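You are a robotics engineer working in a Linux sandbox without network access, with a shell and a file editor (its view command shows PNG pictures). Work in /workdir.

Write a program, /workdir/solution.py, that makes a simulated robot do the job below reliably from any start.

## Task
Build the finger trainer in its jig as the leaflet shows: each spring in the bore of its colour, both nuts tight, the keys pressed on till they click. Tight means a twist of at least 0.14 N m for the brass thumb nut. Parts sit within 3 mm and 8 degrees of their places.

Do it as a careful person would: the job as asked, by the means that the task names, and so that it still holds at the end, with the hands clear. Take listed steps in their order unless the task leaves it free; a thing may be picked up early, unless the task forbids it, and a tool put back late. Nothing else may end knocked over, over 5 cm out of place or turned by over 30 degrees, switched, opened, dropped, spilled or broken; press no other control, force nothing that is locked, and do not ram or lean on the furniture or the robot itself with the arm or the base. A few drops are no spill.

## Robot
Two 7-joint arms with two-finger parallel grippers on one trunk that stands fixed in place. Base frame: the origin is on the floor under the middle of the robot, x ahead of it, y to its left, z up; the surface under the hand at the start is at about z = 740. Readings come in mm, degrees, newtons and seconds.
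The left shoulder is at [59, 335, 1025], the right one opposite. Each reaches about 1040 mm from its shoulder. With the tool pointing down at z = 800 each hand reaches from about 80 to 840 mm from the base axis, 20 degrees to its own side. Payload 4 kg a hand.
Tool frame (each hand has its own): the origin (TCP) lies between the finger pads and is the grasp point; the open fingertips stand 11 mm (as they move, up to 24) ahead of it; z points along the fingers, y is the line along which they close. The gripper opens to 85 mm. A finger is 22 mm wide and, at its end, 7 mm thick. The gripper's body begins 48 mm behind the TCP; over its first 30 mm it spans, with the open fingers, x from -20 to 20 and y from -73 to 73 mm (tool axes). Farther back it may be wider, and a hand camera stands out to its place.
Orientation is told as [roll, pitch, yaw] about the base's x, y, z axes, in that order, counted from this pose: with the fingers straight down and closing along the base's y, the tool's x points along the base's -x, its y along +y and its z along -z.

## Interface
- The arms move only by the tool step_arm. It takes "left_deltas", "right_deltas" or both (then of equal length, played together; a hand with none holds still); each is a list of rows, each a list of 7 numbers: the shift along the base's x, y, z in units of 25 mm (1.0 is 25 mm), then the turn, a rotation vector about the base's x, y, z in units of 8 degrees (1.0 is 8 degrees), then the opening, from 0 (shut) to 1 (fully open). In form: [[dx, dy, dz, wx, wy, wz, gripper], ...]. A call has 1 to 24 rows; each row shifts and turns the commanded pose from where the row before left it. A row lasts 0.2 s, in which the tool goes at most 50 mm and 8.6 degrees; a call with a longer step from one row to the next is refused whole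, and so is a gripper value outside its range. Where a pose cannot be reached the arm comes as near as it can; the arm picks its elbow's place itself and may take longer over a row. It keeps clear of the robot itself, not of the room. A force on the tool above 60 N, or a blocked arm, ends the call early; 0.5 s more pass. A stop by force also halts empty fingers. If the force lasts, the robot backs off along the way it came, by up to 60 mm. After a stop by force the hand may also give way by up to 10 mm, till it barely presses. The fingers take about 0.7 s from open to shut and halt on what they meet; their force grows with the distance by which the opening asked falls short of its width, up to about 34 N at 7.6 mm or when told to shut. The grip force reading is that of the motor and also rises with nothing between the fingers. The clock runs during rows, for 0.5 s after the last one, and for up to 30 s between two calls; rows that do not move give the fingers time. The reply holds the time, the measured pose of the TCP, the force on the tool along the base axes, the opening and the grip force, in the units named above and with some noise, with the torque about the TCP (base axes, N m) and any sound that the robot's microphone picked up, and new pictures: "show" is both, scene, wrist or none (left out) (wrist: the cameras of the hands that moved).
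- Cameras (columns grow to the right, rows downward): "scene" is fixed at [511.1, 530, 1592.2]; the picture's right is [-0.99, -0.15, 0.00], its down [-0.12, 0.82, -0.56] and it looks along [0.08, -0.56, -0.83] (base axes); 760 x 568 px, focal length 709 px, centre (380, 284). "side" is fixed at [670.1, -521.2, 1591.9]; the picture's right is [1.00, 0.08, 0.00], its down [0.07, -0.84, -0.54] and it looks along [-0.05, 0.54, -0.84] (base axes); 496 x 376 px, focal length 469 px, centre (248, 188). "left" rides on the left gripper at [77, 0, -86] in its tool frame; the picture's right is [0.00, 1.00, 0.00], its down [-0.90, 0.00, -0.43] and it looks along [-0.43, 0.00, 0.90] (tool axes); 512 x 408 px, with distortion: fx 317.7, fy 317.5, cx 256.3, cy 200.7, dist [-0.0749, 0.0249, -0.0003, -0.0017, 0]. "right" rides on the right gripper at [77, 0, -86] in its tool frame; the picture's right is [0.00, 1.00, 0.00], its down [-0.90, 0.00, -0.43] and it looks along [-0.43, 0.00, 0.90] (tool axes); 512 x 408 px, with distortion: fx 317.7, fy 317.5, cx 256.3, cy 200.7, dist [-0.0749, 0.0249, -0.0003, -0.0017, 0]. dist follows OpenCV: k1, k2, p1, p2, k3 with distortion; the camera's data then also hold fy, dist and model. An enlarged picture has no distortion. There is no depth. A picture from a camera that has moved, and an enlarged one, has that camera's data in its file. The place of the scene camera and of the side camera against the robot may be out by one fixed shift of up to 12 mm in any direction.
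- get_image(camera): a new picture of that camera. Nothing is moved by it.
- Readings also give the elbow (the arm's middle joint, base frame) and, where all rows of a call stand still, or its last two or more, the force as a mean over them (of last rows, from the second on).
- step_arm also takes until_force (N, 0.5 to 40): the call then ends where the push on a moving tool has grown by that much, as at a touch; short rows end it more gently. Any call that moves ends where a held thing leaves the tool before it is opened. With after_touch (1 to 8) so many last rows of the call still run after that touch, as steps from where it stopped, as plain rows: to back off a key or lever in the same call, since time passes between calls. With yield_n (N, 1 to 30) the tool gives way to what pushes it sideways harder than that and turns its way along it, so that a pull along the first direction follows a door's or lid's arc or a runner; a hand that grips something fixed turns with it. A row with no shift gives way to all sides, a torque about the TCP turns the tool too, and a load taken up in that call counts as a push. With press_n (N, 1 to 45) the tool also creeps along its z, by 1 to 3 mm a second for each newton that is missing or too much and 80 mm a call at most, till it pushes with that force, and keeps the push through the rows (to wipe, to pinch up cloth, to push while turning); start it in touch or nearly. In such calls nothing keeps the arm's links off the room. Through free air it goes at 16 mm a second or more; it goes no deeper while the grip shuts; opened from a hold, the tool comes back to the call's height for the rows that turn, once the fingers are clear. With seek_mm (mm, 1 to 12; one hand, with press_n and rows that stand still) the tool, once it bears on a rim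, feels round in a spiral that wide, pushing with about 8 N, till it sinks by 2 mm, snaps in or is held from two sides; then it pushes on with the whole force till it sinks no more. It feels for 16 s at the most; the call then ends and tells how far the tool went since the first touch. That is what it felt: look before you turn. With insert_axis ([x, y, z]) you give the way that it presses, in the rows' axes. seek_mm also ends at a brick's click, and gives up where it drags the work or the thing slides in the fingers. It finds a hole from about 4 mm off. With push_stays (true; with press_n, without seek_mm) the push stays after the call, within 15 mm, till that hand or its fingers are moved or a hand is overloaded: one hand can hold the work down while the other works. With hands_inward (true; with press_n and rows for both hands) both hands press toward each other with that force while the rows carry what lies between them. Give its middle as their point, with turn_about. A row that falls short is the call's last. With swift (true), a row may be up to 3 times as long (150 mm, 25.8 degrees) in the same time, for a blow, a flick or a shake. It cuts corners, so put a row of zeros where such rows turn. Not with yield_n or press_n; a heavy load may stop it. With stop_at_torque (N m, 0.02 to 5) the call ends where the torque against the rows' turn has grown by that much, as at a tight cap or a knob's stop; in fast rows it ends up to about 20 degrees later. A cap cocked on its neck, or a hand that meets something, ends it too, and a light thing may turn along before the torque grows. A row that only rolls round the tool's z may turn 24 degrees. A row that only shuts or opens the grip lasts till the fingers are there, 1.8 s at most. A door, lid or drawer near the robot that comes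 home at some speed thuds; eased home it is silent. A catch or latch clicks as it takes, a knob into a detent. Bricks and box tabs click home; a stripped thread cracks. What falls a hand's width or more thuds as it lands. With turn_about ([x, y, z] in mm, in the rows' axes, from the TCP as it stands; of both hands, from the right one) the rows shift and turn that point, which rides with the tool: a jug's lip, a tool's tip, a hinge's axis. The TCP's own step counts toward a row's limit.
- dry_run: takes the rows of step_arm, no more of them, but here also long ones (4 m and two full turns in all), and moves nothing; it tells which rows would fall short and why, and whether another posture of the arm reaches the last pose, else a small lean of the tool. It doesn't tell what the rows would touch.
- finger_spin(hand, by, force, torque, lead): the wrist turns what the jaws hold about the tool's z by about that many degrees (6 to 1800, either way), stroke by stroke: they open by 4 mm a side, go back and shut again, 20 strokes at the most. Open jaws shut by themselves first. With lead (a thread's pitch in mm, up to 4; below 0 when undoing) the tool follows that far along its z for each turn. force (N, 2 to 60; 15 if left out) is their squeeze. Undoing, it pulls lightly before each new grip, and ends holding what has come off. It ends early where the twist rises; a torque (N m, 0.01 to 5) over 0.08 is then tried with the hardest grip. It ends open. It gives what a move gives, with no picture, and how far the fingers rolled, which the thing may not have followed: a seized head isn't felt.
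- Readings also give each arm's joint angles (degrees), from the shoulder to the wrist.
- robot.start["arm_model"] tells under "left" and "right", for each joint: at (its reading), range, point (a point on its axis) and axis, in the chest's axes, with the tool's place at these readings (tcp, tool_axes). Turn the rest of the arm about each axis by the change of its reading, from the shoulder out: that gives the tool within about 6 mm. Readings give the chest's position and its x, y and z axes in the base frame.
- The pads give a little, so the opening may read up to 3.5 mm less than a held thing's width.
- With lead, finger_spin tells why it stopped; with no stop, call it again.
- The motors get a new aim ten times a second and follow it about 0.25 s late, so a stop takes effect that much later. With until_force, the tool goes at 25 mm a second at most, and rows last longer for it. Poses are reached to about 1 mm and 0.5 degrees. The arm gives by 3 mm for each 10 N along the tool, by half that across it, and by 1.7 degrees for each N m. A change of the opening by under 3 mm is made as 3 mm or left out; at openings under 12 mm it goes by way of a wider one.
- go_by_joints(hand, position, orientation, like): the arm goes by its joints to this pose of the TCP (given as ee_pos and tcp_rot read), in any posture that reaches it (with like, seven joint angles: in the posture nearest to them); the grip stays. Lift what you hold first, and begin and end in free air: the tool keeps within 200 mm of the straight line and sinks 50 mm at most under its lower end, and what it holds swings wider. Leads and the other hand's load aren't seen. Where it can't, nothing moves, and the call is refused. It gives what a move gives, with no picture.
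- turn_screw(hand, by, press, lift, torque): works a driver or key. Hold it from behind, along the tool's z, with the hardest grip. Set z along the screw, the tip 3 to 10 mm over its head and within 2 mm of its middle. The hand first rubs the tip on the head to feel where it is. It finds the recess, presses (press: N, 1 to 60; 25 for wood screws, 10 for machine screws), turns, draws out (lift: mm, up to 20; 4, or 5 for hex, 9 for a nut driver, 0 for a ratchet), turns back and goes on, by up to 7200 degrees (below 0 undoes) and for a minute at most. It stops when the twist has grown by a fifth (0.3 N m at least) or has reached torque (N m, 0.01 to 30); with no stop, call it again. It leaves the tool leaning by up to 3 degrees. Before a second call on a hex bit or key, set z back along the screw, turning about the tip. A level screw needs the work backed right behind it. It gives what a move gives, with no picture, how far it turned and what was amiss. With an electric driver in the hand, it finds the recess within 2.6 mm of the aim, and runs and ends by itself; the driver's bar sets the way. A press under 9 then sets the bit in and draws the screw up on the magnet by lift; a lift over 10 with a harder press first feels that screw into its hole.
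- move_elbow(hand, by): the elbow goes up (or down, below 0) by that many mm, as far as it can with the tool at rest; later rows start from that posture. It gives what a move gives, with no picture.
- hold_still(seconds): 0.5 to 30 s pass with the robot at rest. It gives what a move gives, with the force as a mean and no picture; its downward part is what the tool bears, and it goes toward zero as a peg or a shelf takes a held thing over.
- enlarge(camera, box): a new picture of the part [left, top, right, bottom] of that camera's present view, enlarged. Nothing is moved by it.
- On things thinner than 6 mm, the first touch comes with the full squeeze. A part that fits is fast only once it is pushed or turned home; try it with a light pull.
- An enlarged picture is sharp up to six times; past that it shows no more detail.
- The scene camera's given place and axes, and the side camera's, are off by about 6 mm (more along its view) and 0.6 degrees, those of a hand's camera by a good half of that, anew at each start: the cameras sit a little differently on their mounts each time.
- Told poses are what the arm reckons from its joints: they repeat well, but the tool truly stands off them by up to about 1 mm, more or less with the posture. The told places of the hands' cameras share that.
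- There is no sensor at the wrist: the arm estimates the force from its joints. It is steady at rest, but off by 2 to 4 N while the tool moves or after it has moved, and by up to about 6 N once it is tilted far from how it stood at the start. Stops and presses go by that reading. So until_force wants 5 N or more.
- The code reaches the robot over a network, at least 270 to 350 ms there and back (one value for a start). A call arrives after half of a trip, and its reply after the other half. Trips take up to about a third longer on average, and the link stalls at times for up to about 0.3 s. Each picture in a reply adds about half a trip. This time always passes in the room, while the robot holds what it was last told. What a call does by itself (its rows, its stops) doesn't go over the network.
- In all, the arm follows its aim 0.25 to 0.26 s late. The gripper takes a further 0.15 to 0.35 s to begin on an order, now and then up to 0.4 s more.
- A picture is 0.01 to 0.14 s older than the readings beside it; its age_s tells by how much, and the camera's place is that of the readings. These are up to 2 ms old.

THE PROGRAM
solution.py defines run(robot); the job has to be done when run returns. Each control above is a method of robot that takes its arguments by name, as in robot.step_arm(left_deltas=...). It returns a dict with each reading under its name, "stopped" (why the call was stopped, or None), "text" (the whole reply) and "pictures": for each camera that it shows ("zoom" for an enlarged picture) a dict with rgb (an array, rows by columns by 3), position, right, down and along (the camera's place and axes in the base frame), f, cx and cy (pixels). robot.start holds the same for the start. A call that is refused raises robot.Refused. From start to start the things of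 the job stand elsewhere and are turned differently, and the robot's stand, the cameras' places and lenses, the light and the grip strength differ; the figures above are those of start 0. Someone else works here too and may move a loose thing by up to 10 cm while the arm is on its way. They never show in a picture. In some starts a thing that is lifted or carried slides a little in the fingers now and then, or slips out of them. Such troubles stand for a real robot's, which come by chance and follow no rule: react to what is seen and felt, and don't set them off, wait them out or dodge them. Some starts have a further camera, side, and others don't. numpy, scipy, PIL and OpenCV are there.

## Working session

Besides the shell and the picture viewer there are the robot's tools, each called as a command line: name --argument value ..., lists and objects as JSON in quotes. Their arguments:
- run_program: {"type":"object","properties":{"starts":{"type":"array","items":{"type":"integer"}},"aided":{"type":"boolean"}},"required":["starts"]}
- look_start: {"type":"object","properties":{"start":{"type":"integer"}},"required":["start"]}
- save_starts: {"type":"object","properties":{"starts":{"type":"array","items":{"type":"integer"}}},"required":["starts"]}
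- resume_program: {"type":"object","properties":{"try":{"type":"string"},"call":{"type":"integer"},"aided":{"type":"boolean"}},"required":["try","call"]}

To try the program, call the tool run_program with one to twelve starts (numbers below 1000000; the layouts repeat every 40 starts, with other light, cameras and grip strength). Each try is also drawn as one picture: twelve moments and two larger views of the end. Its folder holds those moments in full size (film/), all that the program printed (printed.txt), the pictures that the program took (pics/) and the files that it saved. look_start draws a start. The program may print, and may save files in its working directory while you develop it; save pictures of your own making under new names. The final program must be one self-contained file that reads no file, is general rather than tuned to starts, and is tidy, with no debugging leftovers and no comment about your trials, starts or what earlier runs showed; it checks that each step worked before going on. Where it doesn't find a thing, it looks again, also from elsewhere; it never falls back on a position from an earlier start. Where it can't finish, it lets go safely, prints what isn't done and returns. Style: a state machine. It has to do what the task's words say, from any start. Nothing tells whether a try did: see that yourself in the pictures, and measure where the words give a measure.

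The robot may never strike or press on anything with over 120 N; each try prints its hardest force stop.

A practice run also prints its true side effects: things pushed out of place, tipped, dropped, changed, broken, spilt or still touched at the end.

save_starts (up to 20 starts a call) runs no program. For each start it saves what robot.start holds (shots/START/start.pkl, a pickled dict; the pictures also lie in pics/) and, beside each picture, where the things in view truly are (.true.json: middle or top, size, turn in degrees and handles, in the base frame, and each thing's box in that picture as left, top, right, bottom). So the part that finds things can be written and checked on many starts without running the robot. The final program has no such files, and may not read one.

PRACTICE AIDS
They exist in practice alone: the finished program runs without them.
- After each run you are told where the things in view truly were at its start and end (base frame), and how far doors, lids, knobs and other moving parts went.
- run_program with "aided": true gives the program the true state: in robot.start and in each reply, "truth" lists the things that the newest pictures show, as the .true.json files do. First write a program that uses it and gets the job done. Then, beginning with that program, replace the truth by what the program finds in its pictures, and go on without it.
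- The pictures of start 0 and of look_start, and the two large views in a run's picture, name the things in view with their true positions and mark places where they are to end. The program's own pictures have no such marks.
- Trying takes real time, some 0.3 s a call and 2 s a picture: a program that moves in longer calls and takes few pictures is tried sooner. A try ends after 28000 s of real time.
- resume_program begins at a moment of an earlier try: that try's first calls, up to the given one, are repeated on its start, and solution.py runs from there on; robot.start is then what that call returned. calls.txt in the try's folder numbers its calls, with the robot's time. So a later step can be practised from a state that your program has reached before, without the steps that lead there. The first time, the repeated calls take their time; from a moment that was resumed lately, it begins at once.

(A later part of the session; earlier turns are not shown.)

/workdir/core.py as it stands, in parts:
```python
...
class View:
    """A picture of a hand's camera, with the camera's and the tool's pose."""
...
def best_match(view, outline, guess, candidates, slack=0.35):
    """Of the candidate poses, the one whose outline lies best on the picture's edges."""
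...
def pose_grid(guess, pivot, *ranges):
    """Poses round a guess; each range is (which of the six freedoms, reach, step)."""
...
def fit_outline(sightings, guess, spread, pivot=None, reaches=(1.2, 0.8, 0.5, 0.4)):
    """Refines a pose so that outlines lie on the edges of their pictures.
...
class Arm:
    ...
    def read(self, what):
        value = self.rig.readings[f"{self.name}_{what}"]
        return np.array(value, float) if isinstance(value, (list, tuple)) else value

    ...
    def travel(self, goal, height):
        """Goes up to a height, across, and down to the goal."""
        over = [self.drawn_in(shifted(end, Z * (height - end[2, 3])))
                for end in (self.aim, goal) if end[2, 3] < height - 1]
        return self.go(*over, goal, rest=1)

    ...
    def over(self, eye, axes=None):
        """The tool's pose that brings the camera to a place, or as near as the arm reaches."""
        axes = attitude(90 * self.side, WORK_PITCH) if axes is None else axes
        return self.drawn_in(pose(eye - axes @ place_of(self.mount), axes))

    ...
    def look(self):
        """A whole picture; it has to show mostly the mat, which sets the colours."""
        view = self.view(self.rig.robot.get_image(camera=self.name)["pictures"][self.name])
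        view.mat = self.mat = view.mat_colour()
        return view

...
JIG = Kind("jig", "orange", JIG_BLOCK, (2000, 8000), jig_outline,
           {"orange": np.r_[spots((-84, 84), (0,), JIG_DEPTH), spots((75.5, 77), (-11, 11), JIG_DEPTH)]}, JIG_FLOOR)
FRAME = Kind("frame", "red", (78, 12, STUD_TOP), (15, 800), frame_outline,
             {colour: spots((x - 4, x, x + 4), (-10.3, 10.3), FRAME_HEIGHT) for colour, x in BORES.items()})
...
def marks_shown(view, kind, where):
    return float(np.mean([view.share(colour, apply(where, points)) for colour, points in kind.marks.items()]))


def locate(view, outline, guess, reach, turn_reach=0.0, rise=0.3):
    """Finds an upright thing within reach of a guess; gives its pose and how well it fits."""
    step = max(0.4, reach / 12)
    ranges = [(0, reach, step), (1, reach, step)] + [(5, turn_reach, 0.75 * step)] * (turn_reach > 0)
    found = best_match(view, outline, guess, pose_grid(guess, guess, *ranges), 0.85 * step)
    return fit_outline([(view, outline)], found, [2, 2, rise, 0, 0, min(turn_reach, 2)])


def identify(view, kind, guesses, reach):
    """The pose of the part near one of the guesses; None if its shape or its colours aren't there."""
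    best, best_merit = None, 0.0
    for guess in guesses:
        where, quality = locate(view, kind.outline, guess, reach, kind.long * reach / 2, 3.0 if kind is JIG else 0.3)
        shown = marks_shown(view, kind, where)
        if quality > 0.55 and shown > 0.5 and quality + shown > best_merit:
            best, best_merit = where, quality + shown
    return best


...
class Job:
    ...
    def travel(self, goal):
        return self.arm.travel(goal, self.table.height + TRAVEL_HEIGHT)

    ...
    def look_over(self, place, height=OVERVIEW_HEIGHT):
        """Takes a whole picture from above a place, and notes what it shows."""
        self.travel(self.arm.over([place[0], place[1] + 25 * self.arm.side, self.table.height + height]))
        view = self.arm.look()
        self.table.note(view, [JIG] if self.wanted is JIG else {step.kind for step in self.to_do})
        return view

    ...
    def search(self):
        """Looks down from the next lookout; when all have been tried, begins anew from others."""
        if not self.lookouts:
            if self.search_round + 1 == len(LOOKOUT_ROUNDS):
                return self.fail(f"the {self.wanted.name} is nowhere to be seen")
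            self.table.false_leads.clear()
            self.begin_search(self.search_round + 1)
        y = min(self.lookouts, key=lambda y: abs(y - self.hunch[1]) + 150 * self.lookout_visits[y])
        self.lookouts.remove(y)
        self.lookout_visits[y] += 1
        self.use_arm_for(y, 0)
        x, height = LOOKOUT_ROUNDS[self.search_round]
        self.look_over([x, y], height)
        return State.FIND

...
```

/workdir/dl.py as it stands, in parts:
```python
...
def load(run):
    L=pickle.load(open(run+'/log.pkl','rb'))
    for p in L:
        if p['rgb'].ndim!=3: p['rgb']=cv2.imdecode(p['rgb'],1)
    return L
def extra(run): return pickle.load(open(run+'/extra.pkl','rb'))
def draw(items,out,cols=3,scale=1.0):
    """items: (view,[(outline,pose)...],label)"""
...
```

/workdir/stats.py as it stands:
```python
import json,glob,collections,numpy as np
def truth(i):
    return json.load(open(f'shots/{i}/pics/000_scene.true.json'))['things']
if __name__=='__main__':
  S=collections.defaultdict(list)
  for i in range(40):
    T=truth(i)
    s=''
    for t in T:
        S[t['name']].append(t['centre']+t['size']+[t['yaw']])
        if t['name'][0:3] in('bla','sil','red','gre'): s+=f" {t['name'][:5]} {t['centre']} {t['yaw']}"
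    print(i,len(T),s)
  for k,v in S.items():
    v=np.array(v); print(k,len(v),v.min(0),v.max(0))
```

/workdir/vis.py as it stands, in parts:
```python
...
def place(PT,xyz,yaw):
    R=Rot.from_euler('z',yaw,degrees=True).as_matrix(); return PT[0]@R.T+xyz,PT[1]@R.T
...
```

```bash
cd /workdir && cat lm.py dl.py sf.py; python3 - <<'E'
import stats
for i in range(6):
    print(i,[(t['name'],t.get('centre'),t.get('yaw')) for t in stats.truth(i) if 'jig' in t['name'] or 'frame' in t['name']])
E
cat jigs.json | head -c 1500; sed -n 1,60p runs/014_start0/trace.txt
```

```text
import sys,pickle,cv2,numpy as np
def lm(run,sel,out,cols=3,scale=1.0,rot=False):
    L=pickle.load(open(f'{run}/log.pkl','rb'))
    idx=[i for i,p in enumerate(L) if (i in sel if isinstance(sel,(list,range)) else any(p['tag'].startswith(s) for s in sel.split(',')))]
    ims=[]
    for i in idx:
        im=L[i]['rgb']; im=(im if im.ndim==3 else cv2.imdecode(im,1))[:,:,::-1]
        if rot: im=im[::-1,::-1]
        s=min(1,410/im.shape[0],512/im.shape[1])
        if s<1: im=cv2.resize(im,None,fx=s,fy=s,interpolation=cv2.INTER_AREA)
        c=np.zeros((410,512,3),np.uint8); c[:im.shape[0],:im.shape[1]]=im[:410,:512]
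        cv2.putText(c,f"{i} {L[i]['tag']}",(3,18),0,0.6,(0,0,255),2); ims.append(c)
    while len(ims)%cols: ims.append(np.zeros_like(ims[0]))
    M=np.vstack([np.hstack(ims[i:i+cols]) for i in range(0,len(ims),cols)])
    if scale!=1: M=cv2.resize(M,None,fx=scale,fy=scale,interpolation=cv2.INTER_AREA if scale<1 else cv2.INTER_CUBIC)
    cv2.imwrite(out,M); print(idx)
if __name__=='__main__':
    import argparse,glob
    a=argparse.ArgumentParser(); a.add_argument('run'); a.add_argument('sel'); a.add_argument('-o',default='view/a.png'); a.add_argument('-c',type=int,default=3); a.add_argument('-s',type=float,default=1); a.add_argument('-r',action='store_true')
    a=a.parse_args(); run=glob.glob(f'runs/{a.run}*')[0]
    sel=eval('list('+a.sel+')') if a.sel[0] in '[' or a.sel.startswith('range') else a.sel
    lm(run,sel,a.o,a.c,a.s,a.r)
import pickle,glob,cv2,numpy as np
def load(run):
    L=pickle.load(open(run+'/log.pkl','rb'))
    for p in L:
        if p['rgb'].ndim!=3: p['rgb']=cv2.imdecode(p['rgb'],1)
    return L
def extra(run): return pickle.load(open(run+'/extra.pkl','rb'))
def draw(items,out,cols=3,scale=1.0):
    """items: (view,[(outline,pose)...],label)"""
    from core import edges_in_view,apply
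    ims=[]
    for it in items:
        v=it[0]
        im=cv2.resize(v.rgb[:,:,::-1],None,fx=scale,fy=scale,interpolation=cv2.INTER_CUBIC if scale>=1 else cv2.INTER_AREA)
        for k,(o,T) in enumerate(it[1]):
            e=edges_in_view(v,o,T)
            for u in v.project(apply(T,e[:,0])): cv2.circle(im,tuple(int(round(((a+.5)*scale-.5)*16)) for a in u),14,[(255,0,255),(0,255,0),(0,255,255)][k%3],-1,cv2.LINE_AA,4)
        c=np.zeros((int(412*scale)+1,int(512*scale)+1,3),np.uint8); im=im[:c.shape[0],:c.shape[1]]; c[:im.shape[0],:im.shape[1]]=im
        if len(it)>2: cv2.putText(c,str(it[2]),(3,16),0,0.5,(0,0,255),1,cv2.LINE_AA)
        ims.append(c)
    while len(ims)%cols: ims.append(np.zeros_like(ims[0]))
    cv2.imwrite(out,np.vstack([np.hstack(ims[i:i+cols]) for i in range(0,len(ims),cols)]))
import sys,glob,core,dl,numpy as np
from core import *
run=glob.glob('runs/'+sys.argv[1]+'*')[0]; L=dl.load(run); E=dl.extra(run)
sel=eval(sys.argv[2]) if len(sys.argv)>2 else None
items=[]
for k,(i,o,T,m) in enumerate(E['fits']):
    if sel is not None and k not in sel: continue
    p=L[i]; v=View(p,m,p['state'][p['cam']+'_grip_width'])
    items.append((v,[(getattr(core,o),T)],f'{k}/{i} {o}'))
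dl.draw(items,'view/a.png',int(sys.argv[3]) if len(sys.argv)>3 else 4,float(sys.argv[4]) if len(sys.argv)>4 else .75)
0 [('black trainer frame', [807.0, 170.0, 775.0], -91.0)]
1 [('black trainer frame', [816.0, 66.0, 775.0], -94.0)]
2 [('black trainer frame', [801.0, 72.0, 775.0], -121.0)]
3 [('black trainer frame', [857.0, 64.0, 775.0], -96.0)]
4 [('black trainer frame', [767.0, 87.0, 775.0], -89.0)]
5 [('black trainer frame', [829.0, 143.0, 775.0], -104.0)]
{"0": [705.0663604736328, 0.01666259765625, -89.73718270659447], "1": [700.0224761962891, -0.30743408203125, -90.21868133544922], "2": [704.6697998046875, -10.791168212890625, -89.69197002053261], "3": [698.25, 0.25, -90.0], "4": [693.8916168212891, -2.7525177001953125, -89.7996683716774], "5": [699.6563186645508, -1.225677490234375, -89.71063721179962], "6": [700.7499847412109, -8.000030517578125, -90.0], "7": [701.5, 12.25, -90.0], "8": [700.7499847412109, -2.50006103515625, -90.0], "9": [693.5337219238281, -0.353912353515625, -88.95837330818176], "10": [696.5, 18.0, -90.0], "11": [696.75, 2.5, -90.0], "12": [704.4123382568359, -8.480270385742188, -90.21868133544922], "13": [696.1190567016602, 0.678436279296875, -90.38195037841797], "14": [701.5832748413086, -3.49163818359375, -89.77792778611183], "15": [701.8150634765625, -2.410186767578125, -89.67072838544846], "16": [704.25, -3.5, -90.0], "17": [696.25, -16.75, -90.0], "18": [694.75, 3.74993896484375, -90.0], "19": [697.0130462646484, 12.997528076171875, -89.70159527659416], "20": [697.5, 3.0, -90.0], "21": [702.4999847412109, 7.749969482421875, -90.0], "22": [701.8970489501953, 5.6641387939453125, -89.72974491119385], "23": [694.5886383056641, -3.5094757080078125, -89.70159527659416], "24": [704.9999847412109, 4.499969482421875, -90.0], "25": [708.25, 5.0, -90.0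], "26": [706.6621551513672, 14.661163330078125, -90.38195037841797], "27": [695.2779235839844, -4.5156097412109375, -90.29231262207031], "28": [699.769927978515PREPARE [put the frame in the jig] call 0 t=0
  #1 3.8 r  15x [ -42.2 -190.2  -60.8]  -> [480.2, -339.8, 950.9] [0.0, 18.1, -90.0] F[-0.6, -0.8, 0.7] w85.1  
  #2 4.8 r  1x [0. 0. 0.]  -> [480.3, -339.6, 950.8] [-0.1, 18.1, -89.9] F[-0.6, -0.8, 0.7] w85.1  
  #5 7.6 r  1x [0. 0. 0.]  -> [480.3, -339.6, 950.8] [0.0, 18.1, -89.9] F[-0.4, -0.6, 0.8] w21.7  
    fit2 pic0 <lambda> [-0.81 -0.17 -0.44] yaw 0.5 lean [-0.  0.] q1.00
  #7 12.6 l  15x [-28.1 144.8 -43.9]  -> [479.8, 339.3, 950.2] [-0.1, 18.0, 89.9] F[-0.3, -3.0, 2.0] w85.1  
  #8 13.6 l  1x [0. 0. 0.]  -> [479.9, 339.1, 950.2] [-0.1, 18.0, 89.8] F[-0.3, -3.1, 1.9] w85.1  
  #11 16.2 l  1x [0. 0. 0.]  -> [479.9, 339.1, 950.2] [-0.1, 18.0, 89.8] F[-0.2, -3.0, 1.9] w22.4  
    fit5 pic3 <lambda> [ 3.95  1.14 -7.68] yaw 0.4 lean [0. 0.] q1.00
SEARCH [put the frame in the jig] call 12 t=16
  #13 20.6 l  11x [ 208.3 -239.7   22. ]  -> [687.2, 99.1, 971.6] [-0.1, 18.0, 89.8] F[-0.2, -0.9, 0.4] w22.4  
FIND [put the frame in the jig] call 14 t=21
  #15 22.5 l  3x [ 11.7 -33.9 -39.9]  -> [698.7, 65.0, 932.1] [0.1, 18.0, 90.4] F[-1.0, -1.2, 0.9] w22.4  
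    fit6 pic8 jig_outline [701.02 -11.28 750.13] yaw 89.8 lean [-0.  0.] q0.74 marks 0.00
    fit7 pic8 jig_outline [701.04 -11.06 749.35] yaw -90.2 lean [-0. -0.] q0.71 marks 0.67
FIND [put the frame in the jig] call 17 t=22
SEARCH [put the frame in the jig] call 17 t=22
  #18 27.8 l  12x [-219.8  274.3   17.6]  -> [478.7, 339.5, 949.7] [0.0, 18.1, 90.4] F[0.2, -2.0, 1.0] w22.4  
  #19 30.9 r  11x [210.1 237.9  12.8]  -> [690.0, -101.3, 963.2] [-0.1, 18.2, -89.9] F[0.9, -0.9, 0.1] w21.7  
FIND [put the frame in the jig] call 20 t=31
SEARCH [put the frame in the jig] call 20 t=31
  #21 33.9 r  7x [   0.1 -170.1    0. ]  -> [690.3, -272.0, 963.8] [0.0, 18.0, -90.0] F[0.4, 1.4, -1.7] w21.7  
FIND [put the frame in the jig] call 22 t=34
SEARCH [put the frame in the jig] call 22 t=34
  #23 36.9 r  8x [-210.4  -67.9  -13.4]  -> [478.5, -339.9, 950.0] [0.1, 18.0, -90.0] F[-0.4, 0.4, 0.6] w21.7  
  #24 40.1 l  11x [ 208.6 -240.1   21.7]  -> [687.6, 99.4, 971.6] [0.3, 18.0, 89.9] F[0.1, -2.1, 1.1] w22.4  
FIND [put the frame in the jig] call 25 t=40
SEARCH [put the frame in the jig] call 25 t=40
  #26 43.0 l  7x [  0.1 170.   -0. ]  -> [687.9, 269.1, 971.3] [0.2, 18.1, 89.9] F[-0.1, -1.6, 0.8] w22.4  
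FIND [put the frame in the jig] call 27 t=43
  #28 45.4 l  4x [ 55.4 -29.3 -40. ]  -> [743.3, 239.6, 931.6] [0.3, 18.0, 89.9] F[-0.9, -1.7, 1.0] w22.4  
    fit8 pic14 frame_outline [808.14 170.16 739.67] yaw -91.6 lean [-0.  0.] q0.68 marks 1.00
    plan left [178.39 -22.     0.  ] flip 0 stretch 639 cpu 1.3
PICK [put the frame in the jig] call 30 t=45
  #31 51.5 l  15x [ 59.7  -4.  -98. ]  -> [803.3, 235.9, 834.4] [-0.2, 21.9, 178.2] F[0.0, -0.7, 0.0] w30.4  
    fit9 pic15 frame_outline [807.32 169.78 739.91] yaw -91.5 lean [0. 0.] q0.77 marks 1.00
  #33 54.9 l  8x [ -1.   -0.4 -32. ] {'until_force': 8} -> [802.2, 235.6, 802.0] [-0.2, 21.9, 178.7] F[0.2, -2.3, 1.2] w30.4  
  #34 56.5 l  1x [0. 0. 0.]  -> [802.2, 235.5, 802.6] [-0.2, 21.9, 178.7] F[0.2, -2.7, 1.5] w16.0  
  #35 58.0 l  3x [ 0.  0. 32.]  -> [801.9, 235.8, 834.8] [0.0, 21.9, 178.8] F[-0.9, -2.1, -2.3] w16.0  
    TRUTH [([807.0, 170.0, 807.0], -91.0, 0)]
AIM [put the frame in the jig] call 35 t=58
  #36 60.8 l  10x [-147.7 -181.    42. ]  -> [654.7, 53.9, 876.6] [0.0, 21.7, -179.8] F[-0.1, -1.1, -0.2] w16.0  
    fit10 pic16 frame_outline [660.69 -11.84 813.99] yaw -90.2 lean [0.7 0.1] q0.79
    hold change [-0.08  0.07 -0.77] [ 0.06 -0.55  0.09]
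    fit11 pic17 jig_outline [700.65 -14.21 749.45] yaw -90.2 lean [-0. -0.] q0.73
    TRUTH [([661.0, -12.0, 849.0], -90.0, 0)]
INSERT [put the frame in the jig] call 38 t=61
  #39 63.1 l  2x [ 39.8  -2.9 -25.8]  -> [694.8, 51.0, 850.9] [0.0, 22.6, -179.8] F[-0.7, -1.0, 0.0] w16.0  
  #40 64.5 l  3x [ -0.1   0.1 -22.1]  -> [694.5, 51.5, 828.4] [-0.1, 22.5, -179.8] F[-0.7, -1.5, -0.1] w16.0  
  #41 67.0 l  7x [  0.   0. -19.] {'until_force': 7} -> [695.0, 51.7, 818.0] [1.1, 22.6, -179.3] F[-1.9, -1.3, 1.5] w16.3 stopped in row 7 (left hand): the force on the tool changed by as much as was asked 
  #42 69.0 l  4x [ 0.   0.  -9.9] {'until_force': 10} -> [694.5, 52.4, 813.9] [1.0, 22.6, -179.5] F[-1.4, -0.5, 3.5] w16.7 stopped in row 4 (left hand): the force on the tool changed by as much as was asked 
  #43 70.6 l  4x [ 0.   0.  22.3]  -> [693.8, 51.6, 835.2] [-0.3, 22.4, 180.0] F[-1.3, -1.8, -2.9] w16.0  
    held at [-0.24 -0.51 23.59]
    TRUTH [([700.0, -14.0, 809.0], -90.0, 1)]
AIM [put the frame in the jig] call 43 t=71
  #44 72.4 l  5x [-39.9  -0.5  39.7]  -> [654.2, 51.6, 875.2] [-0.7, 22.1, 179.9] F[-0.4, -2.7, -0.8] w16.0  
    fit12 pic18 frame_outline [660.81 -13.86 812.93] yaw -90.2 lean [ 0.5 -0.1] q0.91
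    hold change [ 0.19 -0.04 -0.41] [-0.37 -0.26 -0.18]
    fit13 pic19 jig_outline [700.56 -14.23 749.51] yaw -90.2 lean [-0. -0.] q0.72
    TRUTH [([661.0, -14.0, 848.0], -90.0, 0)]
```

```bash
cd /workdir && cat > sf.py <<'E'
import sys,glob,core,dl,numpy as np
from core import *
run=glob.glob('runs/'+sys.argv[1]+'*')[0]; L=dl.load(run); E=dl.extra(run)
sel=eval(sys.argv[2]) if len(sys.argv)>2 else None
items=[]
for k,(i,o,T,q) in enumerate(E['fits']):
    if sel is not None and k not in sel: continue
    if i is None or o=='<lambda>': continue
    p=L[i]; v=View(p,p['mount'],p['opening'],p['mat'])
    items.append((v,[(getattr(core,o),T)],f'{k}/{i} {o} {q:.2f}'))
dl.draw(items,'view/a.png',int(sys.argv[3]) if len(sys.argv)>3 else 4,float(sys.argv[4]) if len(sys.argv)>4 else .75)
E
python3 sf.py 014_start1 "[7,8,9,10,12,13]" 3 1.0; python3 lm.py 014_start1 "[6,7,9]" -o view/b.png
```

```text
[6, 7, 9]
```

View /workdir/view/a.png

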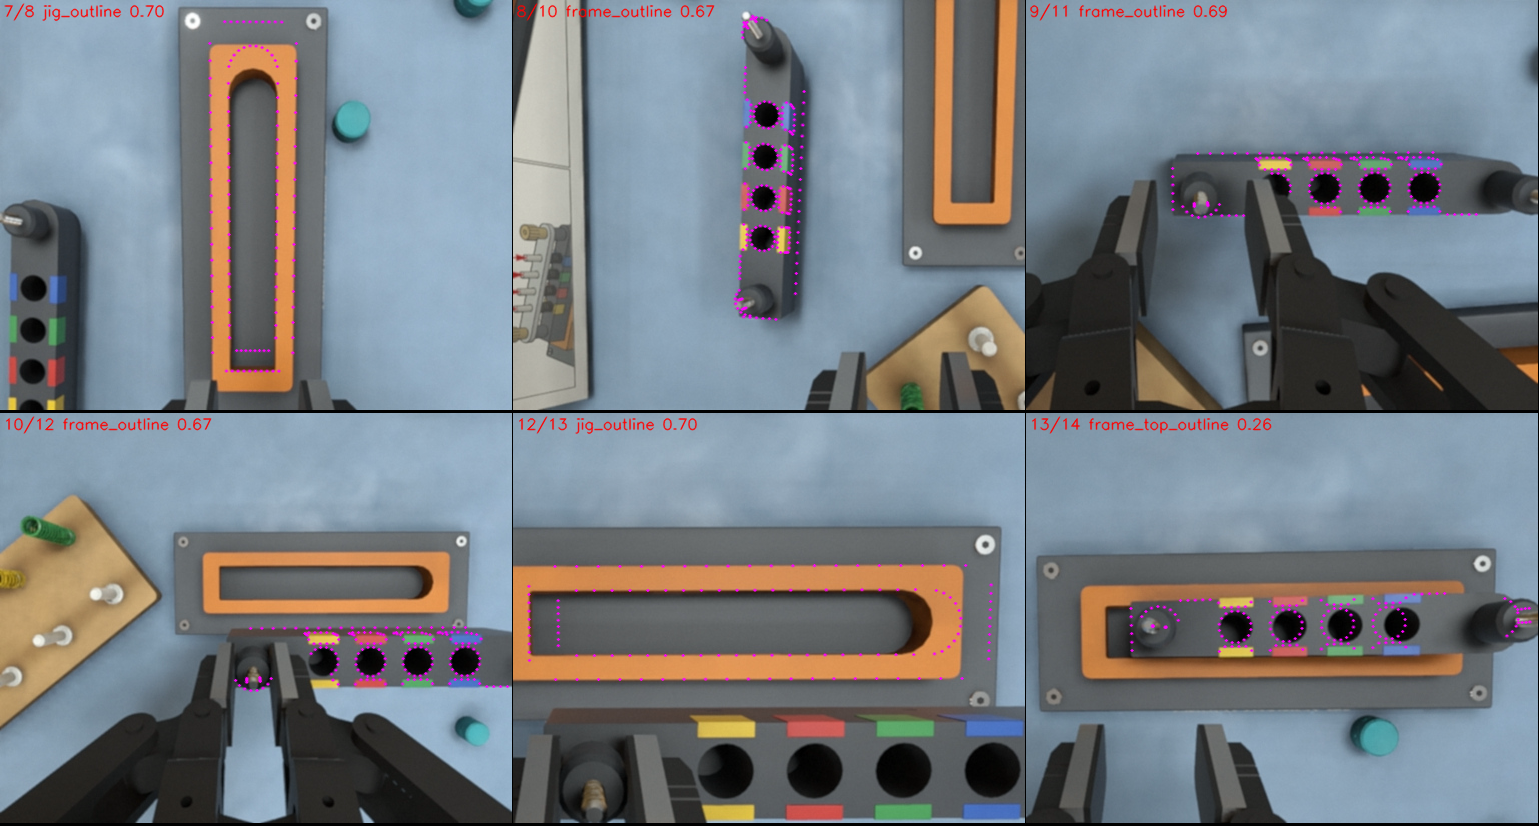

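View /workdir/view/b.png

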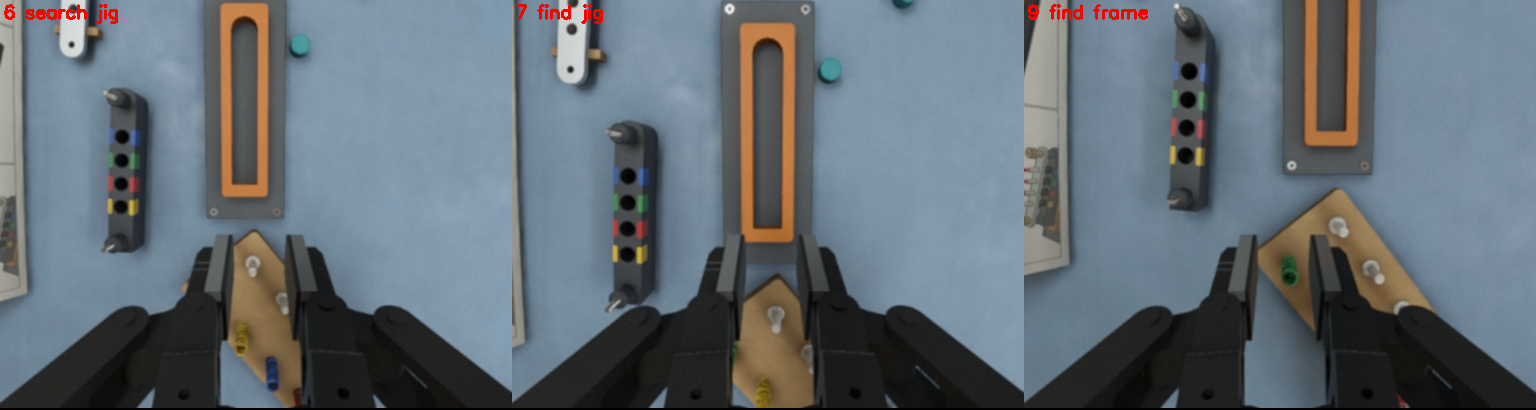

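```bash
cd /workdir && python3 - <<'E'
import re
p='src/e_parts.py'; s=open(p).read()
s=s.replace('''    for guess in guesses:
        where, quality = locate(view, kind.outline, guess, reach, kind.long * reach / 2, 3.0 if kind is JIG else 0.3)
''','''    for guess in guesses:
        where, quality = locate(view, kind.outline, guess, reach, kind.long * reach / 2, 3.0 if kind is JIG else 0.3)
        if kind.long:
            slid = best_match(view, kind.outline, where, pose_grid(where, where, (0, 30, 0.5)), 0.5)
            where, quality = fit_outline([(view, kind.outline)], slid, [2, 2, 3.0 if kind is JIG else 0.3, 0, 0, 2])
''')
open(p,'w').write(s)
p='src/g_job.py'; s=open(p).read()
s=s.replace('''        self.travel(self.arm.over([place[0], place[1] + 25 * self.arm.side, self.table.height + height]))
        view = self.arm.look()
        self.table.note''','''        self.travel(self.arm.over([place[0], place[1] + 0.12 * height * self.arm.side, self.table.height + height]))
        view = self.arm.look()
        self.table.note''')
s=s.replace('''        y = min(self.lookouts, key=lambda y: abs(y - self.hunch[1]) + 150 * self.lookout_visits[y])''','''        y = min(self.lookouts, key=lambda y: abs(y - self.hunch[1]) + 300 * self.lookout_visits[y]
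                + 200 * (y * self.arm.side < 0))''')
open(p,'w').write(s)
E
cat build.sh; ./build.sh; cat > t6.py <<'E'
import sys,glob,core,dl,numpy as np
from core import *
for r in ('014_start0','014_start1','014_start2'):
    L=dl.load('runs/'+r); E=dl.extra('runs/'+r)
    for i,o,T,q in E['fits'][:10]:
        if o=='<lambda>': continue
        p=L[i]; v=View(p,p['mount'],p['opening'],p['mat']); k=JIG if 'jig' in o else FRAME
        w=identify(v,k,[T],7)
        print(r,i,o,T[:3,3].round(1),q,None if w is None else (w[:3,3].round(1),fit_outline([(v,k.outline)],w,[1,1,1,0,0,1])[1],marks_shown(v,k,w)))
E
python3 t6.py
```

```text
#!/bin/bash
# build.sh [extra files]: development build
cat src/[a-y]_*.py src/z_dev.py "$@" > solution.py
cat src/[a-y]_*.py src/z_dev.py > core.py
python3 -c "import solution"
014_start0 8 jig_outline [701.  -11.3 750.1] 0.7416666666666667 None
014_start0 8 jig_outline [701.  -11.1 749.4] 0.7083333333333334 (array([701.1,   0.1, 750.2]), 1.0, 1.0)
014_start0 14 frame_outline [808.1 170.2 739.7] 0.6772727272727272 (array([808. , 170.2, 740.1]), 0.7045454545454546, 1.0)
014_start0 15 frame_outline [807.3 169.8 739.9] 0.7747252747252747 (array([807.3, 169.8, 740. ]), 0.7747252747252747, 1.0)
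014_start1 8 jig_outline [700.5 -11.  749.9] 0.75 None
014_start1 8 jig_outline [700.5 -10.9 749.3] 0.7 (array([700.5,   0.3, 750. ]), 1.0, 1.0)
014_start1 10 frame_outline [816.4  66.1 739.7] 0.6727272727272727 (array([816.3,  66.1, 740. ]), 0.6818181818181818, 1.0)
014_start1 11 frame_outline [816.1  66.  740. ] 0.6918918918918919 (array([816.1,  66.1, 740.1]), 0.7081081081081081, 1.0)
014_start2 8 jig_outline [699.4  -9.8 750.5] 0.7666666666666667 None
014_start2 8 jig_outline [699.4  -9.7 750.2] 0.7166666666666667 (array([699.4,   1.5, 750.6]), 1.0, 1.0)
014_start2 10 frame_outline [800.2  73.1 740.3] 0.8045454545454546 (array([800.2,  73.1, 740.3]), 0.7954545454545454, 1.0)
014_start2 11 frame_outline [800.   73.1 740.5] 0.7956989247311828 (array([800. ,  73.1, 740.5]), 0.7903225806451613, 1.0)
```

run_program --starts '[0,1]' --aided true

```text
start 0: the program ran to its end; ended at 342 s after 234 calls; force stops 0; side effects: trainer plate is still touched; picture: runs/015_start0/film.png
truly, at the start (base frame, mm): black trainer frame middle [807.0, 170.0, 775.0], turned -91.0 degrees; silver guide plate middle [797.0, -35.0, 755.0], turned -79.0 degrees; yellow spring middle [628.0, 204.0, 776.0], turned -74.0 degrees; white plunger middle [549.0, 286.0, 765.0], turned -74.0 degrees; red spring middle [601.0, 300.0, 776.0], turned -74.0 degrees; white plunger middle [562.0, 238.0, 765.0], turned -74.0 degrees; green spring middle [642.0, 156.0, 776.0], turned -74.0 degrees; white plunger middle [576.0, 190.0, 765.0], turned -74.0 degrees; blue spring middle [614.0, 252.0, 776.0], turned -74.0 degrees; white plunger middle [590.0, 141.0, 765.0], turned -74.0 degrees; teal finger key middle [596.0, -106.0, 747.0], turned -119.0 degrees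; teal finger key middle [558.0, -187.0, 747.0], turned -97.0 degrees; teal finger key middle [665.0, -162.0, 747.0], turned -90.0 degrees; teal finger key middle [787.0, -161.0, 747.0], turned -117.0 degrees; brass thumb nut middle [769.0, -230.0, 752.0], turned -82.0 degrees; brass thumb nut middle [739.0, -288.0, 752.0], turned -107.0 degrees
truly, at the end (base frame, mm): black trainer frame middle [701.0, 0.0, 785.0], turned -90.0 degrees; silver guide plate middle [479.0, -334.0, 929.0], turned -90.0 degrees; yellow spring middle [701.0, 32.0, 778.0], turned -74.0 degrees; white plunger middle [701.0, 32.0, 807.0], turned -74.0 degrees; red spring middle [701.0, 11.0, 778.0], turned -74.0 degrees; white plunger middle [701.0, 11.0, 807.0], turned -75.0 degrees; green spring middle [701.0, -11.0, 778.0], turned -74.0 degrees; white plunger middle [701.0, -11.0, 807.0], turned -74.0 degrees; blue spring middle [701.0, -33.0, 778.0], turned -74.0 degrees; white plunger middle [701.0, -33.0, 807.0], turned -75.0 degrees; teal finger key middle [596.0, -106.0, 747.0], turned -119.0 degrees; teal finger key middle [558.0, -187.0, 747.0], turned -97.0 degrees; teal finger key middle [665.0, -162.0, 747.0], turned -90.0 degrees; teal finger key middle [787.0, -161.0, 747.0], turned -117.0 degrees; brass thumb nut middle [769.0, -230.0, 752.0], turned -82.0 degrees; brass thumb nut middle [739.0, -288.0, 752.0], turned -107.0 degrees
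Stopped: too many tries to aim. Not done: put on the guide plate; put on the nut at the square end; put on the nut at the round end; tighten the nut at the square end; tighten the nut at the round end; press on the key over the yellow spring; press on the key over the red spring; press on the key over the green spring; press on the key over the blue spring
0:FIND>FIND@17 9:AIM>AIM@206 9:AIM>AIM@209 9:AIM>AIM@212 9:AIM>AIM@215 9:AIM>AIM@218 9:AIM>AIM@221 9:AIM>AIM@224 9:AIM>AIM@227 9:AIM>AIM@230 9:AIM>AIM@233 | sim 341s real 405s calls 234

start 1: the program ran to its end; ended at 322 s after 235 calls; force stops 0; side effects: trainer plate is still touched; picture: runs/015_start1/film.png
truly, at the start (base frame, mm): black trainer frame middle [816.0, 66.0, 775.0], turned -94.0 degrees; silver guide plate middle [861.0, -123.0, 755.0], turned -95.0 degrees; yellow spring middle [703.0, 231.0, 776.0], turned -51.0 degrees; white plunger middle [599.0, 276.0, 765.0], turned -51.0 degrees; red spring middle [641.0, 310.0, 776.0], turned -51.0 degrees; white plunger middle [630.0, 237.0, 765.0], turned -51.0 degrees; green spring middle [735.0, 192.0, 776.0], turned -51.0 degrees; white plunger middle [661.0, 198.0, 765.0], turned -51.0 degrees; blue spring middle [672.0, 270.0, 776.0], turned -51.0 degrees; white plunger middle [692.0, 159.0, 765.0], turned -51.0 degrees; teal finger key middle [670.0, -182.0, 747.0], turned -75.0 degrees; teal finger key middle [581.0, -123.0, 747.0], turned -69.0 degrees; teal finger key middle [646.0, -57.0, 747.0], turned -101.0 degrees; teal finger key middle [797.0, -212.0, 747.0], turned -75.0 degrees; brass thumb nut middle [535.0, -237.0, 752.0], turned -67.0 degrees; brass thumb nut middle [771.0, -340.0, 752.0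], turned -112.0 degrees
truly, at the end (base frame, mm): black trainer frame middle [699.0, 0.0, 785.0], turned -90.0 degrees; silver guide plate middle [480.0, -333.0, 930.0], turned -90.0 degrees; yellow spring middle [699.0, 32.0, 778.0], turned -51.0 degrees; white plunger middle [700.0, 32.0, 807.0], turned -50.0 degrees; red spring middle [699.0, 10.0, 778.0], turned -52.0 degrees; white plunger middle [699.0, 10.0, 807.0], turned -51.0 degrees; green spring middle [700.0, -12.0, 778.0], turned -52.0 degrees; white plunger middle [700.0, -11.0, 807.0], turned -51.0 degrees; blue spring middle [700.0, -33.0, 778.0], turned -51.0 degrees; white plunger middle [700.0, -34.0, 807.0], turned -51.0 degrees; teal finger key middle [670.0, -182.0, 747.0], turned -75.0 degrees; teal finger key middle [581.0, -123.0, 747.0], turned -69.0 degrees; teal finger key middle [646.0, -57.0, 747.0], turned -101.0 degrees; teal finger key middle [797.0, -212.0, 747.0], turned -75.0 degrees; brass thumb nut middle [535.0, -237.0, 752.0], turned -67.0 degrees; brass thumb nut middle [771.0, -340.0, 752.0], turned -112.0 degrees
Stopped: too many tries to aim. Not done: put on the guide plate; put on the nut at the square end; put on the nut at the round end; tighten the nut at the square end; tighten the nut at the round end; press on the key over the yellow spring; press on the key over the red spring; press on the key over the green spring; press on the key over the blue spring
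0:FIND>FIND@17 9:FIND>FIND@190 9:FIND>FIND@196 9:AIM>AIM@207 9:AIM>AIM@210 9:AIM>AIM@213 9:AIM>AIM@216 9:AIM>AIM@219 9:AIM>AIM@222 9:AIM>AIM@225 9:AIM>AIM@228 9:AIM>AIM@231 9:AIM>AIM@234 | sim 322s real 360s calls 235
```

```bash
cd /workdir && grep -n "NEXT_STEP" runs/015_start0/trace.txt | tail -2; awk '/guide plate/{f=1} f' runs/015_start0/trace.txt | head -50; awk '/guide plate/{f=1} f' runs/015_start1/trace.txt | head -60
```

```text
282:NEXT_STEP [put a plunger on the red spring] call 174 t=264
315:NEXT_STEP [put a plunger on the yellow spring] call 194 t=292
FIND [put on the guide plate] call 194 t=292
  #195 295.7 l  12x [-222.4  291.2   50.1]  -> [479.8, 339.8, 949.6] [0.0, 17.7, 89.8] F[-1.4, -2.2, 1.7] w17.7  
  #196 299.1 r  12x [255.9 222.5 -26.1]  -> [736.4, -117.1, 923.8] [-0.1, 18.1, -90.0] F[0.5, -1.2, -1.6] w21.7  
    fit58 pic65 plate_outline [797.76 -33.93 752.53] yaw 101.0 lean [ 0. -0.] q0.78
    fit59 pic65 plate_outline [797.73 -33.95 752.66] yaw 101.0 lean [ 0. -0.] q0.78 marks 1.00
    fit60 pic65 plate_outline [801.04 -32.72 740.21] yaw 101.0 lean [-0.  0.] q0.26
    fit61 pic65 plate_outline [801.05 -32.73 740.21] yaw 101.0 lean [-0.  0.] q0.26 marks 1.00
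    plan right [-78.99 -28.    15.  ] flip 0 stretch 706 cpu 1.3
PICK [put on the guide plate] call 198 t=299
  #199 303.9 r  9x [  58.7   72.6 -118.1]  -> [794.6, -44.7, 805.6] [16.9, 27.0, -71.1] F[-0.3, -0.9, -0.5] w36.9  
    fit62 pic66 plate_outline [797.5  -34.3  752.88] yaw -79.0 lean [ 0. -0.] q0.72
    fit63 pic66 plate_outline [797.48 -34.29 752.92] yaw -79.0 lean [ 0. -0.] q0.73 marks 0.90
  #201 307.1 r  8x [ -0.2  -0.3 -31.7] {'until_force': 8} -> [794.3, -44.4, 773.9] [16.9, 27.0, -71.1] F[0.7, -1.6, -0.8] w36.9  
  #202 308.8 r  1x [0. 0. 0.]  -> [794.4, -44.7, 774.7] [16.9, 27.0, -71.1] F[0.3, -1.3, -1.6] w24.9  
  #203 310.3 r  3x [ 0.  0. 32.]  -> [794.4, -44.8, 806.3] [16.8, 27.0, -71.0] F[0.7, -0.3, -0.1] w24.9  
    TRUTH [([797.0, -35.0, 787.0], -79.0, 0)]
AIM [put on the guide plate] call 203 t=310
  #204 313.1 r  9x [-141.7  -15.    93.1]  -> [652.2, -60.0, 899.2] [16.6, 27.1, -82.4] F[0.9, -0.3, -1.6] w24.9  
    fit64 pic67 plate_outline [657.06 -50.4  878.39] yaw -90.3 lean [1.7 0.1] q0.64
    fit65 pic67 plate_outline [657.04 -50.4  878.43] yaw -90.3 lean [1.8 0.1] q0.64
    hold change [-0.03 -0.21 -0.85] [ 1.37 -0.19  0.88]
    fit66 pic68 filled_frame_outline [703.28   1.04 749.64] yaw -89.3 lean [ 0. -0.] q0.47
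    TRUTH [([657.0, -50.0, 880.0], -90.0, 0)]
AIM [put on the guide plate] call 206 t=313
  #207 315.7 r  2x [ 0.9  0.5 -0.8]  -> [653.4, -59.6, 898.8] [18.7, 27.1, -81.4] F[1.6, -2.4, -2.5] w24.9  
    fit67 pic69 plate_outline [658.48 -50.07 878.09] yaw -90.3 lean [ 1.4 -0.1] q0.67
    fit68 pic69 plate_outline [658.49 -50.07 878.09] yaw -90.3 lean [ 1.4 -0.1] q0.67
    hold change [ 0.02 -0.01 -0.03] [ 1.2  -0.06  0.64]
    fit69 pic70 filled_frame_outline [699.8   -2.1  749.63] yaw -90.4 lean [ 0. -0.] q0.50
    TRUTH [([658.0, -50.0, 879.0], -90.0, 2)]
AIM [put on the guide plate] call 209 t=316
  #210 318.4 r  2x [ 0.2  0.1 -0.2]  -> [653.9, -59.4, 898.5] [20.3, 26.5, -80.7] F[0.3, -0.8, 0.5] w24.9  
    fit70 pic71 plate_outline [659.89 -50.04 877.94] yaw -90.4 lean [-0.8  0.1] q0.62
    fit71 pic71 plate_outline [660.27 -49.95 877.03] yaw -90.0 lean [-1.  -0.7] q0.65
    hold change [-0.47  0.09  0.96] [-0.71  0.9  -0.43]
    fit72 pic72 filled_frame_outline [700.13  -2.8  749.64] yaw -89.7 lean [ 0. -0.] q0.50
    TRUTH [([660.0, -50.0, 879.0], -90.0, 3)]
AIM [put on the guide plate] call 212 t=318
  #213 321.1 r  3x [-0.9  0.2  1.2]  -> [653.4, -59.4, 900.4] [19.2, 26.0, -81.1] F[-0.3, -0.8, -0.6] w24.9  
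    fit73 pic73 plate_outline [659.03 -50.09 878.07] yaw -90.0 lean [ 0.3 -0.1] q0.67
    fit74 pic73 plate_outline [659.03 -50.08 878.06] yaw -90.0 lean [ 0.3 -0.1] q0.67
    hold change [-0.05 -0.07  0.1 ] [0.31 0.09 0.17]
    fit75 pic74 filled_frame_outline [698.3   -2.96 749.64] yaw -91.0 lean [ 0. -0.] q0.33
    TRUTH [([658.0, -50.0, 881.0], -90.0, 2)]
AIM [put on the guide plate] call 215 t=321
  #216 323.8 r  2x [-0.1  0.1 -0. ]  -> [653.1, -59.1, 899.5] [19.7, 26.0, -81.4] F[0.2, -1.4, -0.7] w24.9  
    fit76 pic75 plate_outline [658.85 -50.21 879.01] yaw -90.8 lean [-1.1  0.6] q0.66
    fit77 pic75 plate_outline [658.8  -50.2  879.07] yaw -90.9 lean [-0.8  0.7] q0.66
    hold change [ 0.42 -0.01 -0.95] [-0.59 -0.88 -0.24]
    fit78 pic76 filled_frame_outline [699.28  -3.34 749.62] yaw -90.0 lean [-0. -0.] q0.47
FIND [put on the guide plate] call 188 t=270
  #189 272.6 l  5x [ 42.9 113.1  20.1]  -> [742.4, 160.3, 920.3] [-0.2, 18.0, 89.6] F[0.2, -0.2, -0.2] w17.6  
FIND [put on the guide plate] call 190 t=273
SEARCH [put on the guide plate] call 190 t=273
  #191 276.1 l  11x [-263.   179.9   29.6]  -> [479.3, 340.0, 950.7] [0.1, 18.0, 89.8] F[0.6, 1.1, 0.5] w17.6  
  #192 279.1 r  11x [209.2 227.7  11.8]  -> [689.5, -110.5, 962.0] [0.0, 18.1, -89.9] F[-0.6, -1.1, 1.2] w22.3  
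FIND [put on the guide plate] call 193 t=279
  #194 281.1 r  4x [ 48.4 -26.6 -40.1]  -> [738.1, -137.2, 921.2] [0.0, 17.8, -89.9] F[0.1, -1.7, -0.5] w22.3  
    fit58 pic67 plate_outline [931.   -56.6  752.14] yaw 86.5 lean [0. 0.] q0.24
    fit59 pic67 plate_outline [929.32 -82.58 752.16] yaw 86.4 lean [ 0. -0.] q0.25 marks 1.00
    fit60 pic67 plate_outline [942.74 -51.21 740.16] yaw 86.3 lean [-0.  0.] q0.22
    fit61 pic67 plate_outline [941.37 -72.33 740.17] yaw 86.3 lean [-0. -0.] q0.20 marks 0.80
FIND [put on the guide plate] call 196 t=281
  #197 284.7 r  3x [  5.  -43.    0.1]  -> [743.1, -180.4, 921.6] [0.1, 17.8, -89.9] F[0.3, -1.9, 1.2] w22.3  
    fit62 pic69 plate_outline [ 861.33 -123.38  752.01] yaw 84.8 lean [0. 0.] q0.78
    fit63 pic69 plate_outline [ 861.39 -123.37  751.87] yaw 84.9 lean [0. 0.] q0.81 marks 1.00
    fit64 pic69 plate_outline [ 866.91 -121.3   740.2 ] yaw 84.8 lean [-0. -0.] q0.25
    fit65 pic69 plate_outline [ 866.73 -123.34  740.21] yaw 84.8 lean [-0. -0.] q0.25 marks 1.00
    plan right [-95.15 -18.    18.  ] flip 0 stretch 708 cpu 1.3
PICK [put on the guide plate] call 199 t=285
  #200 289.2 r  8x [ 111.4   52.1 -116.3]  -> [854.6, -128.1, 805.5] [18.8, 17.0, -89.5] F[-1.4, 0.7, 0.5] w37.6  
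    fit66 pic70 plate_outline [ 861.3  -123.48  751.77] yaw -95.2 lean [0. 0.] q0.76
    fit67 pic70 plate_outline [ 861.31 -123.5   751.72] yaw -95.1 lean [0. 0.] q0.75 marks 1.00
  #202 292.5 r  8x [ -0.1  -0.2 -32.2] {'until_force': 8} -> [854.0, -128.8, 773.2] [18.8, 17.0, -89.5] F[0.3, -1.6, 2.0] w37.6  
  #203 294.1 r  1x [0. 0. 0.]  -> [853.8, -128.7, 773.9] [18.8, 17.0, -89.5] F[-0.3, -0.3, 1.8] w24.5  
  #204 295.5 r  3x [ 0.  0. 32.]  -> [853.7, -128.2, 806.2] [18.8, 17.0, -89.5] F[0.1, -2.2, -0.7] w24.5  
    TRUTH [([860.0, -123.0, 787.0], -95.0, 0)]
AIM [put on the guide plate] call 204 t=296
  #205 298.5 r  11x [-205.5   72.4   94.8]  -> [648.0, -56.2, 900.1] [18.7, 16.9, -84.6] F[-0.4, -1.0, 0.5] w24.5  
    fit68 pic71 plate_outline [654.17 -50.49 878.68] yaw -90.5 lean [2.  0.2] q0.74
    hold change [-0.26 -0.13 -1.13] [ 1.76 -0.19  0.68]
    fit69 pic72 filled_frame_outline [698.42  -1.04 749.95] yaw -91.2 lean [-0. -0.] q0.47
    TRUTH [([654.0, -50.0, 881.0], -90.0, 0)]
AIM [put on the guide plate] call 207 t=298
  #208 300.6 r  2x [ 0.6  0.6 -1.1]  -> [649.1, -55.3, 899.8] [20.9, 17.2, -84.0] F[-0.8, -1.8, 1.2] w24.5  
    fit70 pic73 plate_outline [655.87 -49.12 878.33] yaw -90.5 lean [ 0.4 -0.3] q0.74
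    hold change [ 0.06 -0.02 -0.02] [ 0.35 -0.08  0.17]
    fit71 pic74 filled_frame_outline [697.68  -1.32 749.95] yaw -91.8 lean [ 0. -0.] q0.47
    TRUTH [([656.0, -49.0, 881.0], -90.0, 2)]
AIM [put on the guide plate] call 210 t=301
  #211 302.8 r  2x [ 0.1 -0.1 -0.2]  -> [649.4, -55.6, 899.4] [21.1, 16.8, -83.4] F[0.2, -1.0, 0.5] w24.5  
    fit72 pic75 plate_outline [656.27 -49.41 877.94] yaw -90.0 lean [0.4 0.1] q0.74
    hold change [-0.    0.01 -0.02] [0.32 0.01 0.12]
    fit73 pic76 filled_frame_outline [697.78  -1.15 749.95] yaw -91.8 lean [ 0. -0.] q0.47
    TRUTH [([656.0, -49.0, 881.0], -90.0, 2)]
AIM [put on the guide plate] call 213 t=303
  #214 304.9 r  2x [-0.  -0.  -0.1]  -> [649.2, -55.7, 899.1] [21.5, 17.1, -83.8] F[-0.3, -0.9, 0.5] w24.5  
    fit74 pic77 plate_outline [656.37 -49.41 877.82] yaw -90.5 lean [-0.4 -0.3] q0.74
    hold change [-0.04  0.01  0.07] [-0.45  0.05 -0.13]
    fit75 pic78 filled_frame_outline [697.76  -1.17 749.95] yaw -91.8 lean [ 0. -0.] q0.40
    TRUTH [([656.0, -49.0, 881.0], -90.0, 3)]
AIM [put on the guide plate] call 216 t=305
  #217 307.1 r  2x [0.  0.  0.1]  -> [649.3, -55.6, 898.8] [21.1, 16.8, -83.4] F[1.2, -1.0, 0.3] w24.5  
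    fit76 pic79 plate_outline [656.1  -49.51 877.47] yaw -90.0 lean [-0.2  0. ] q0.76
    hold change [ 0.01  0.03 -0.01] [-0.14  0.01 -0.05]
    fit77 pic80 filled_frame_outline [700.13  -1.05 749.95] yaw -89.7 lean [ 0. -0.] q0.40
    TRUTH [([656.0, -49.0, 880.0], -90.0, 2)]
AIM [put on the guide plate] call 219 t=307
  #220 309.2 r  2x [-0.  -0.   0.1]  -> [649.3, -55.7, 898.8] [21.1, 16.8, -83.4] F[1.1, -1.0, 0.3] w24.5  
    fit78 pic81 plate_outline [656.08 -49.52 877.61] yaw -90.0 lean [-0.2  0.1] q0.75
```

```bash
cd /workdir && python3 sf.py 015_start0 "[58,62,64,66,67,69]" 3 1.0; cp view/a.png view/b.png;  python3 sf.py 015_start1 "[58,62,66,68,69,72]" 3 1.0
```

```text
(no output)
```

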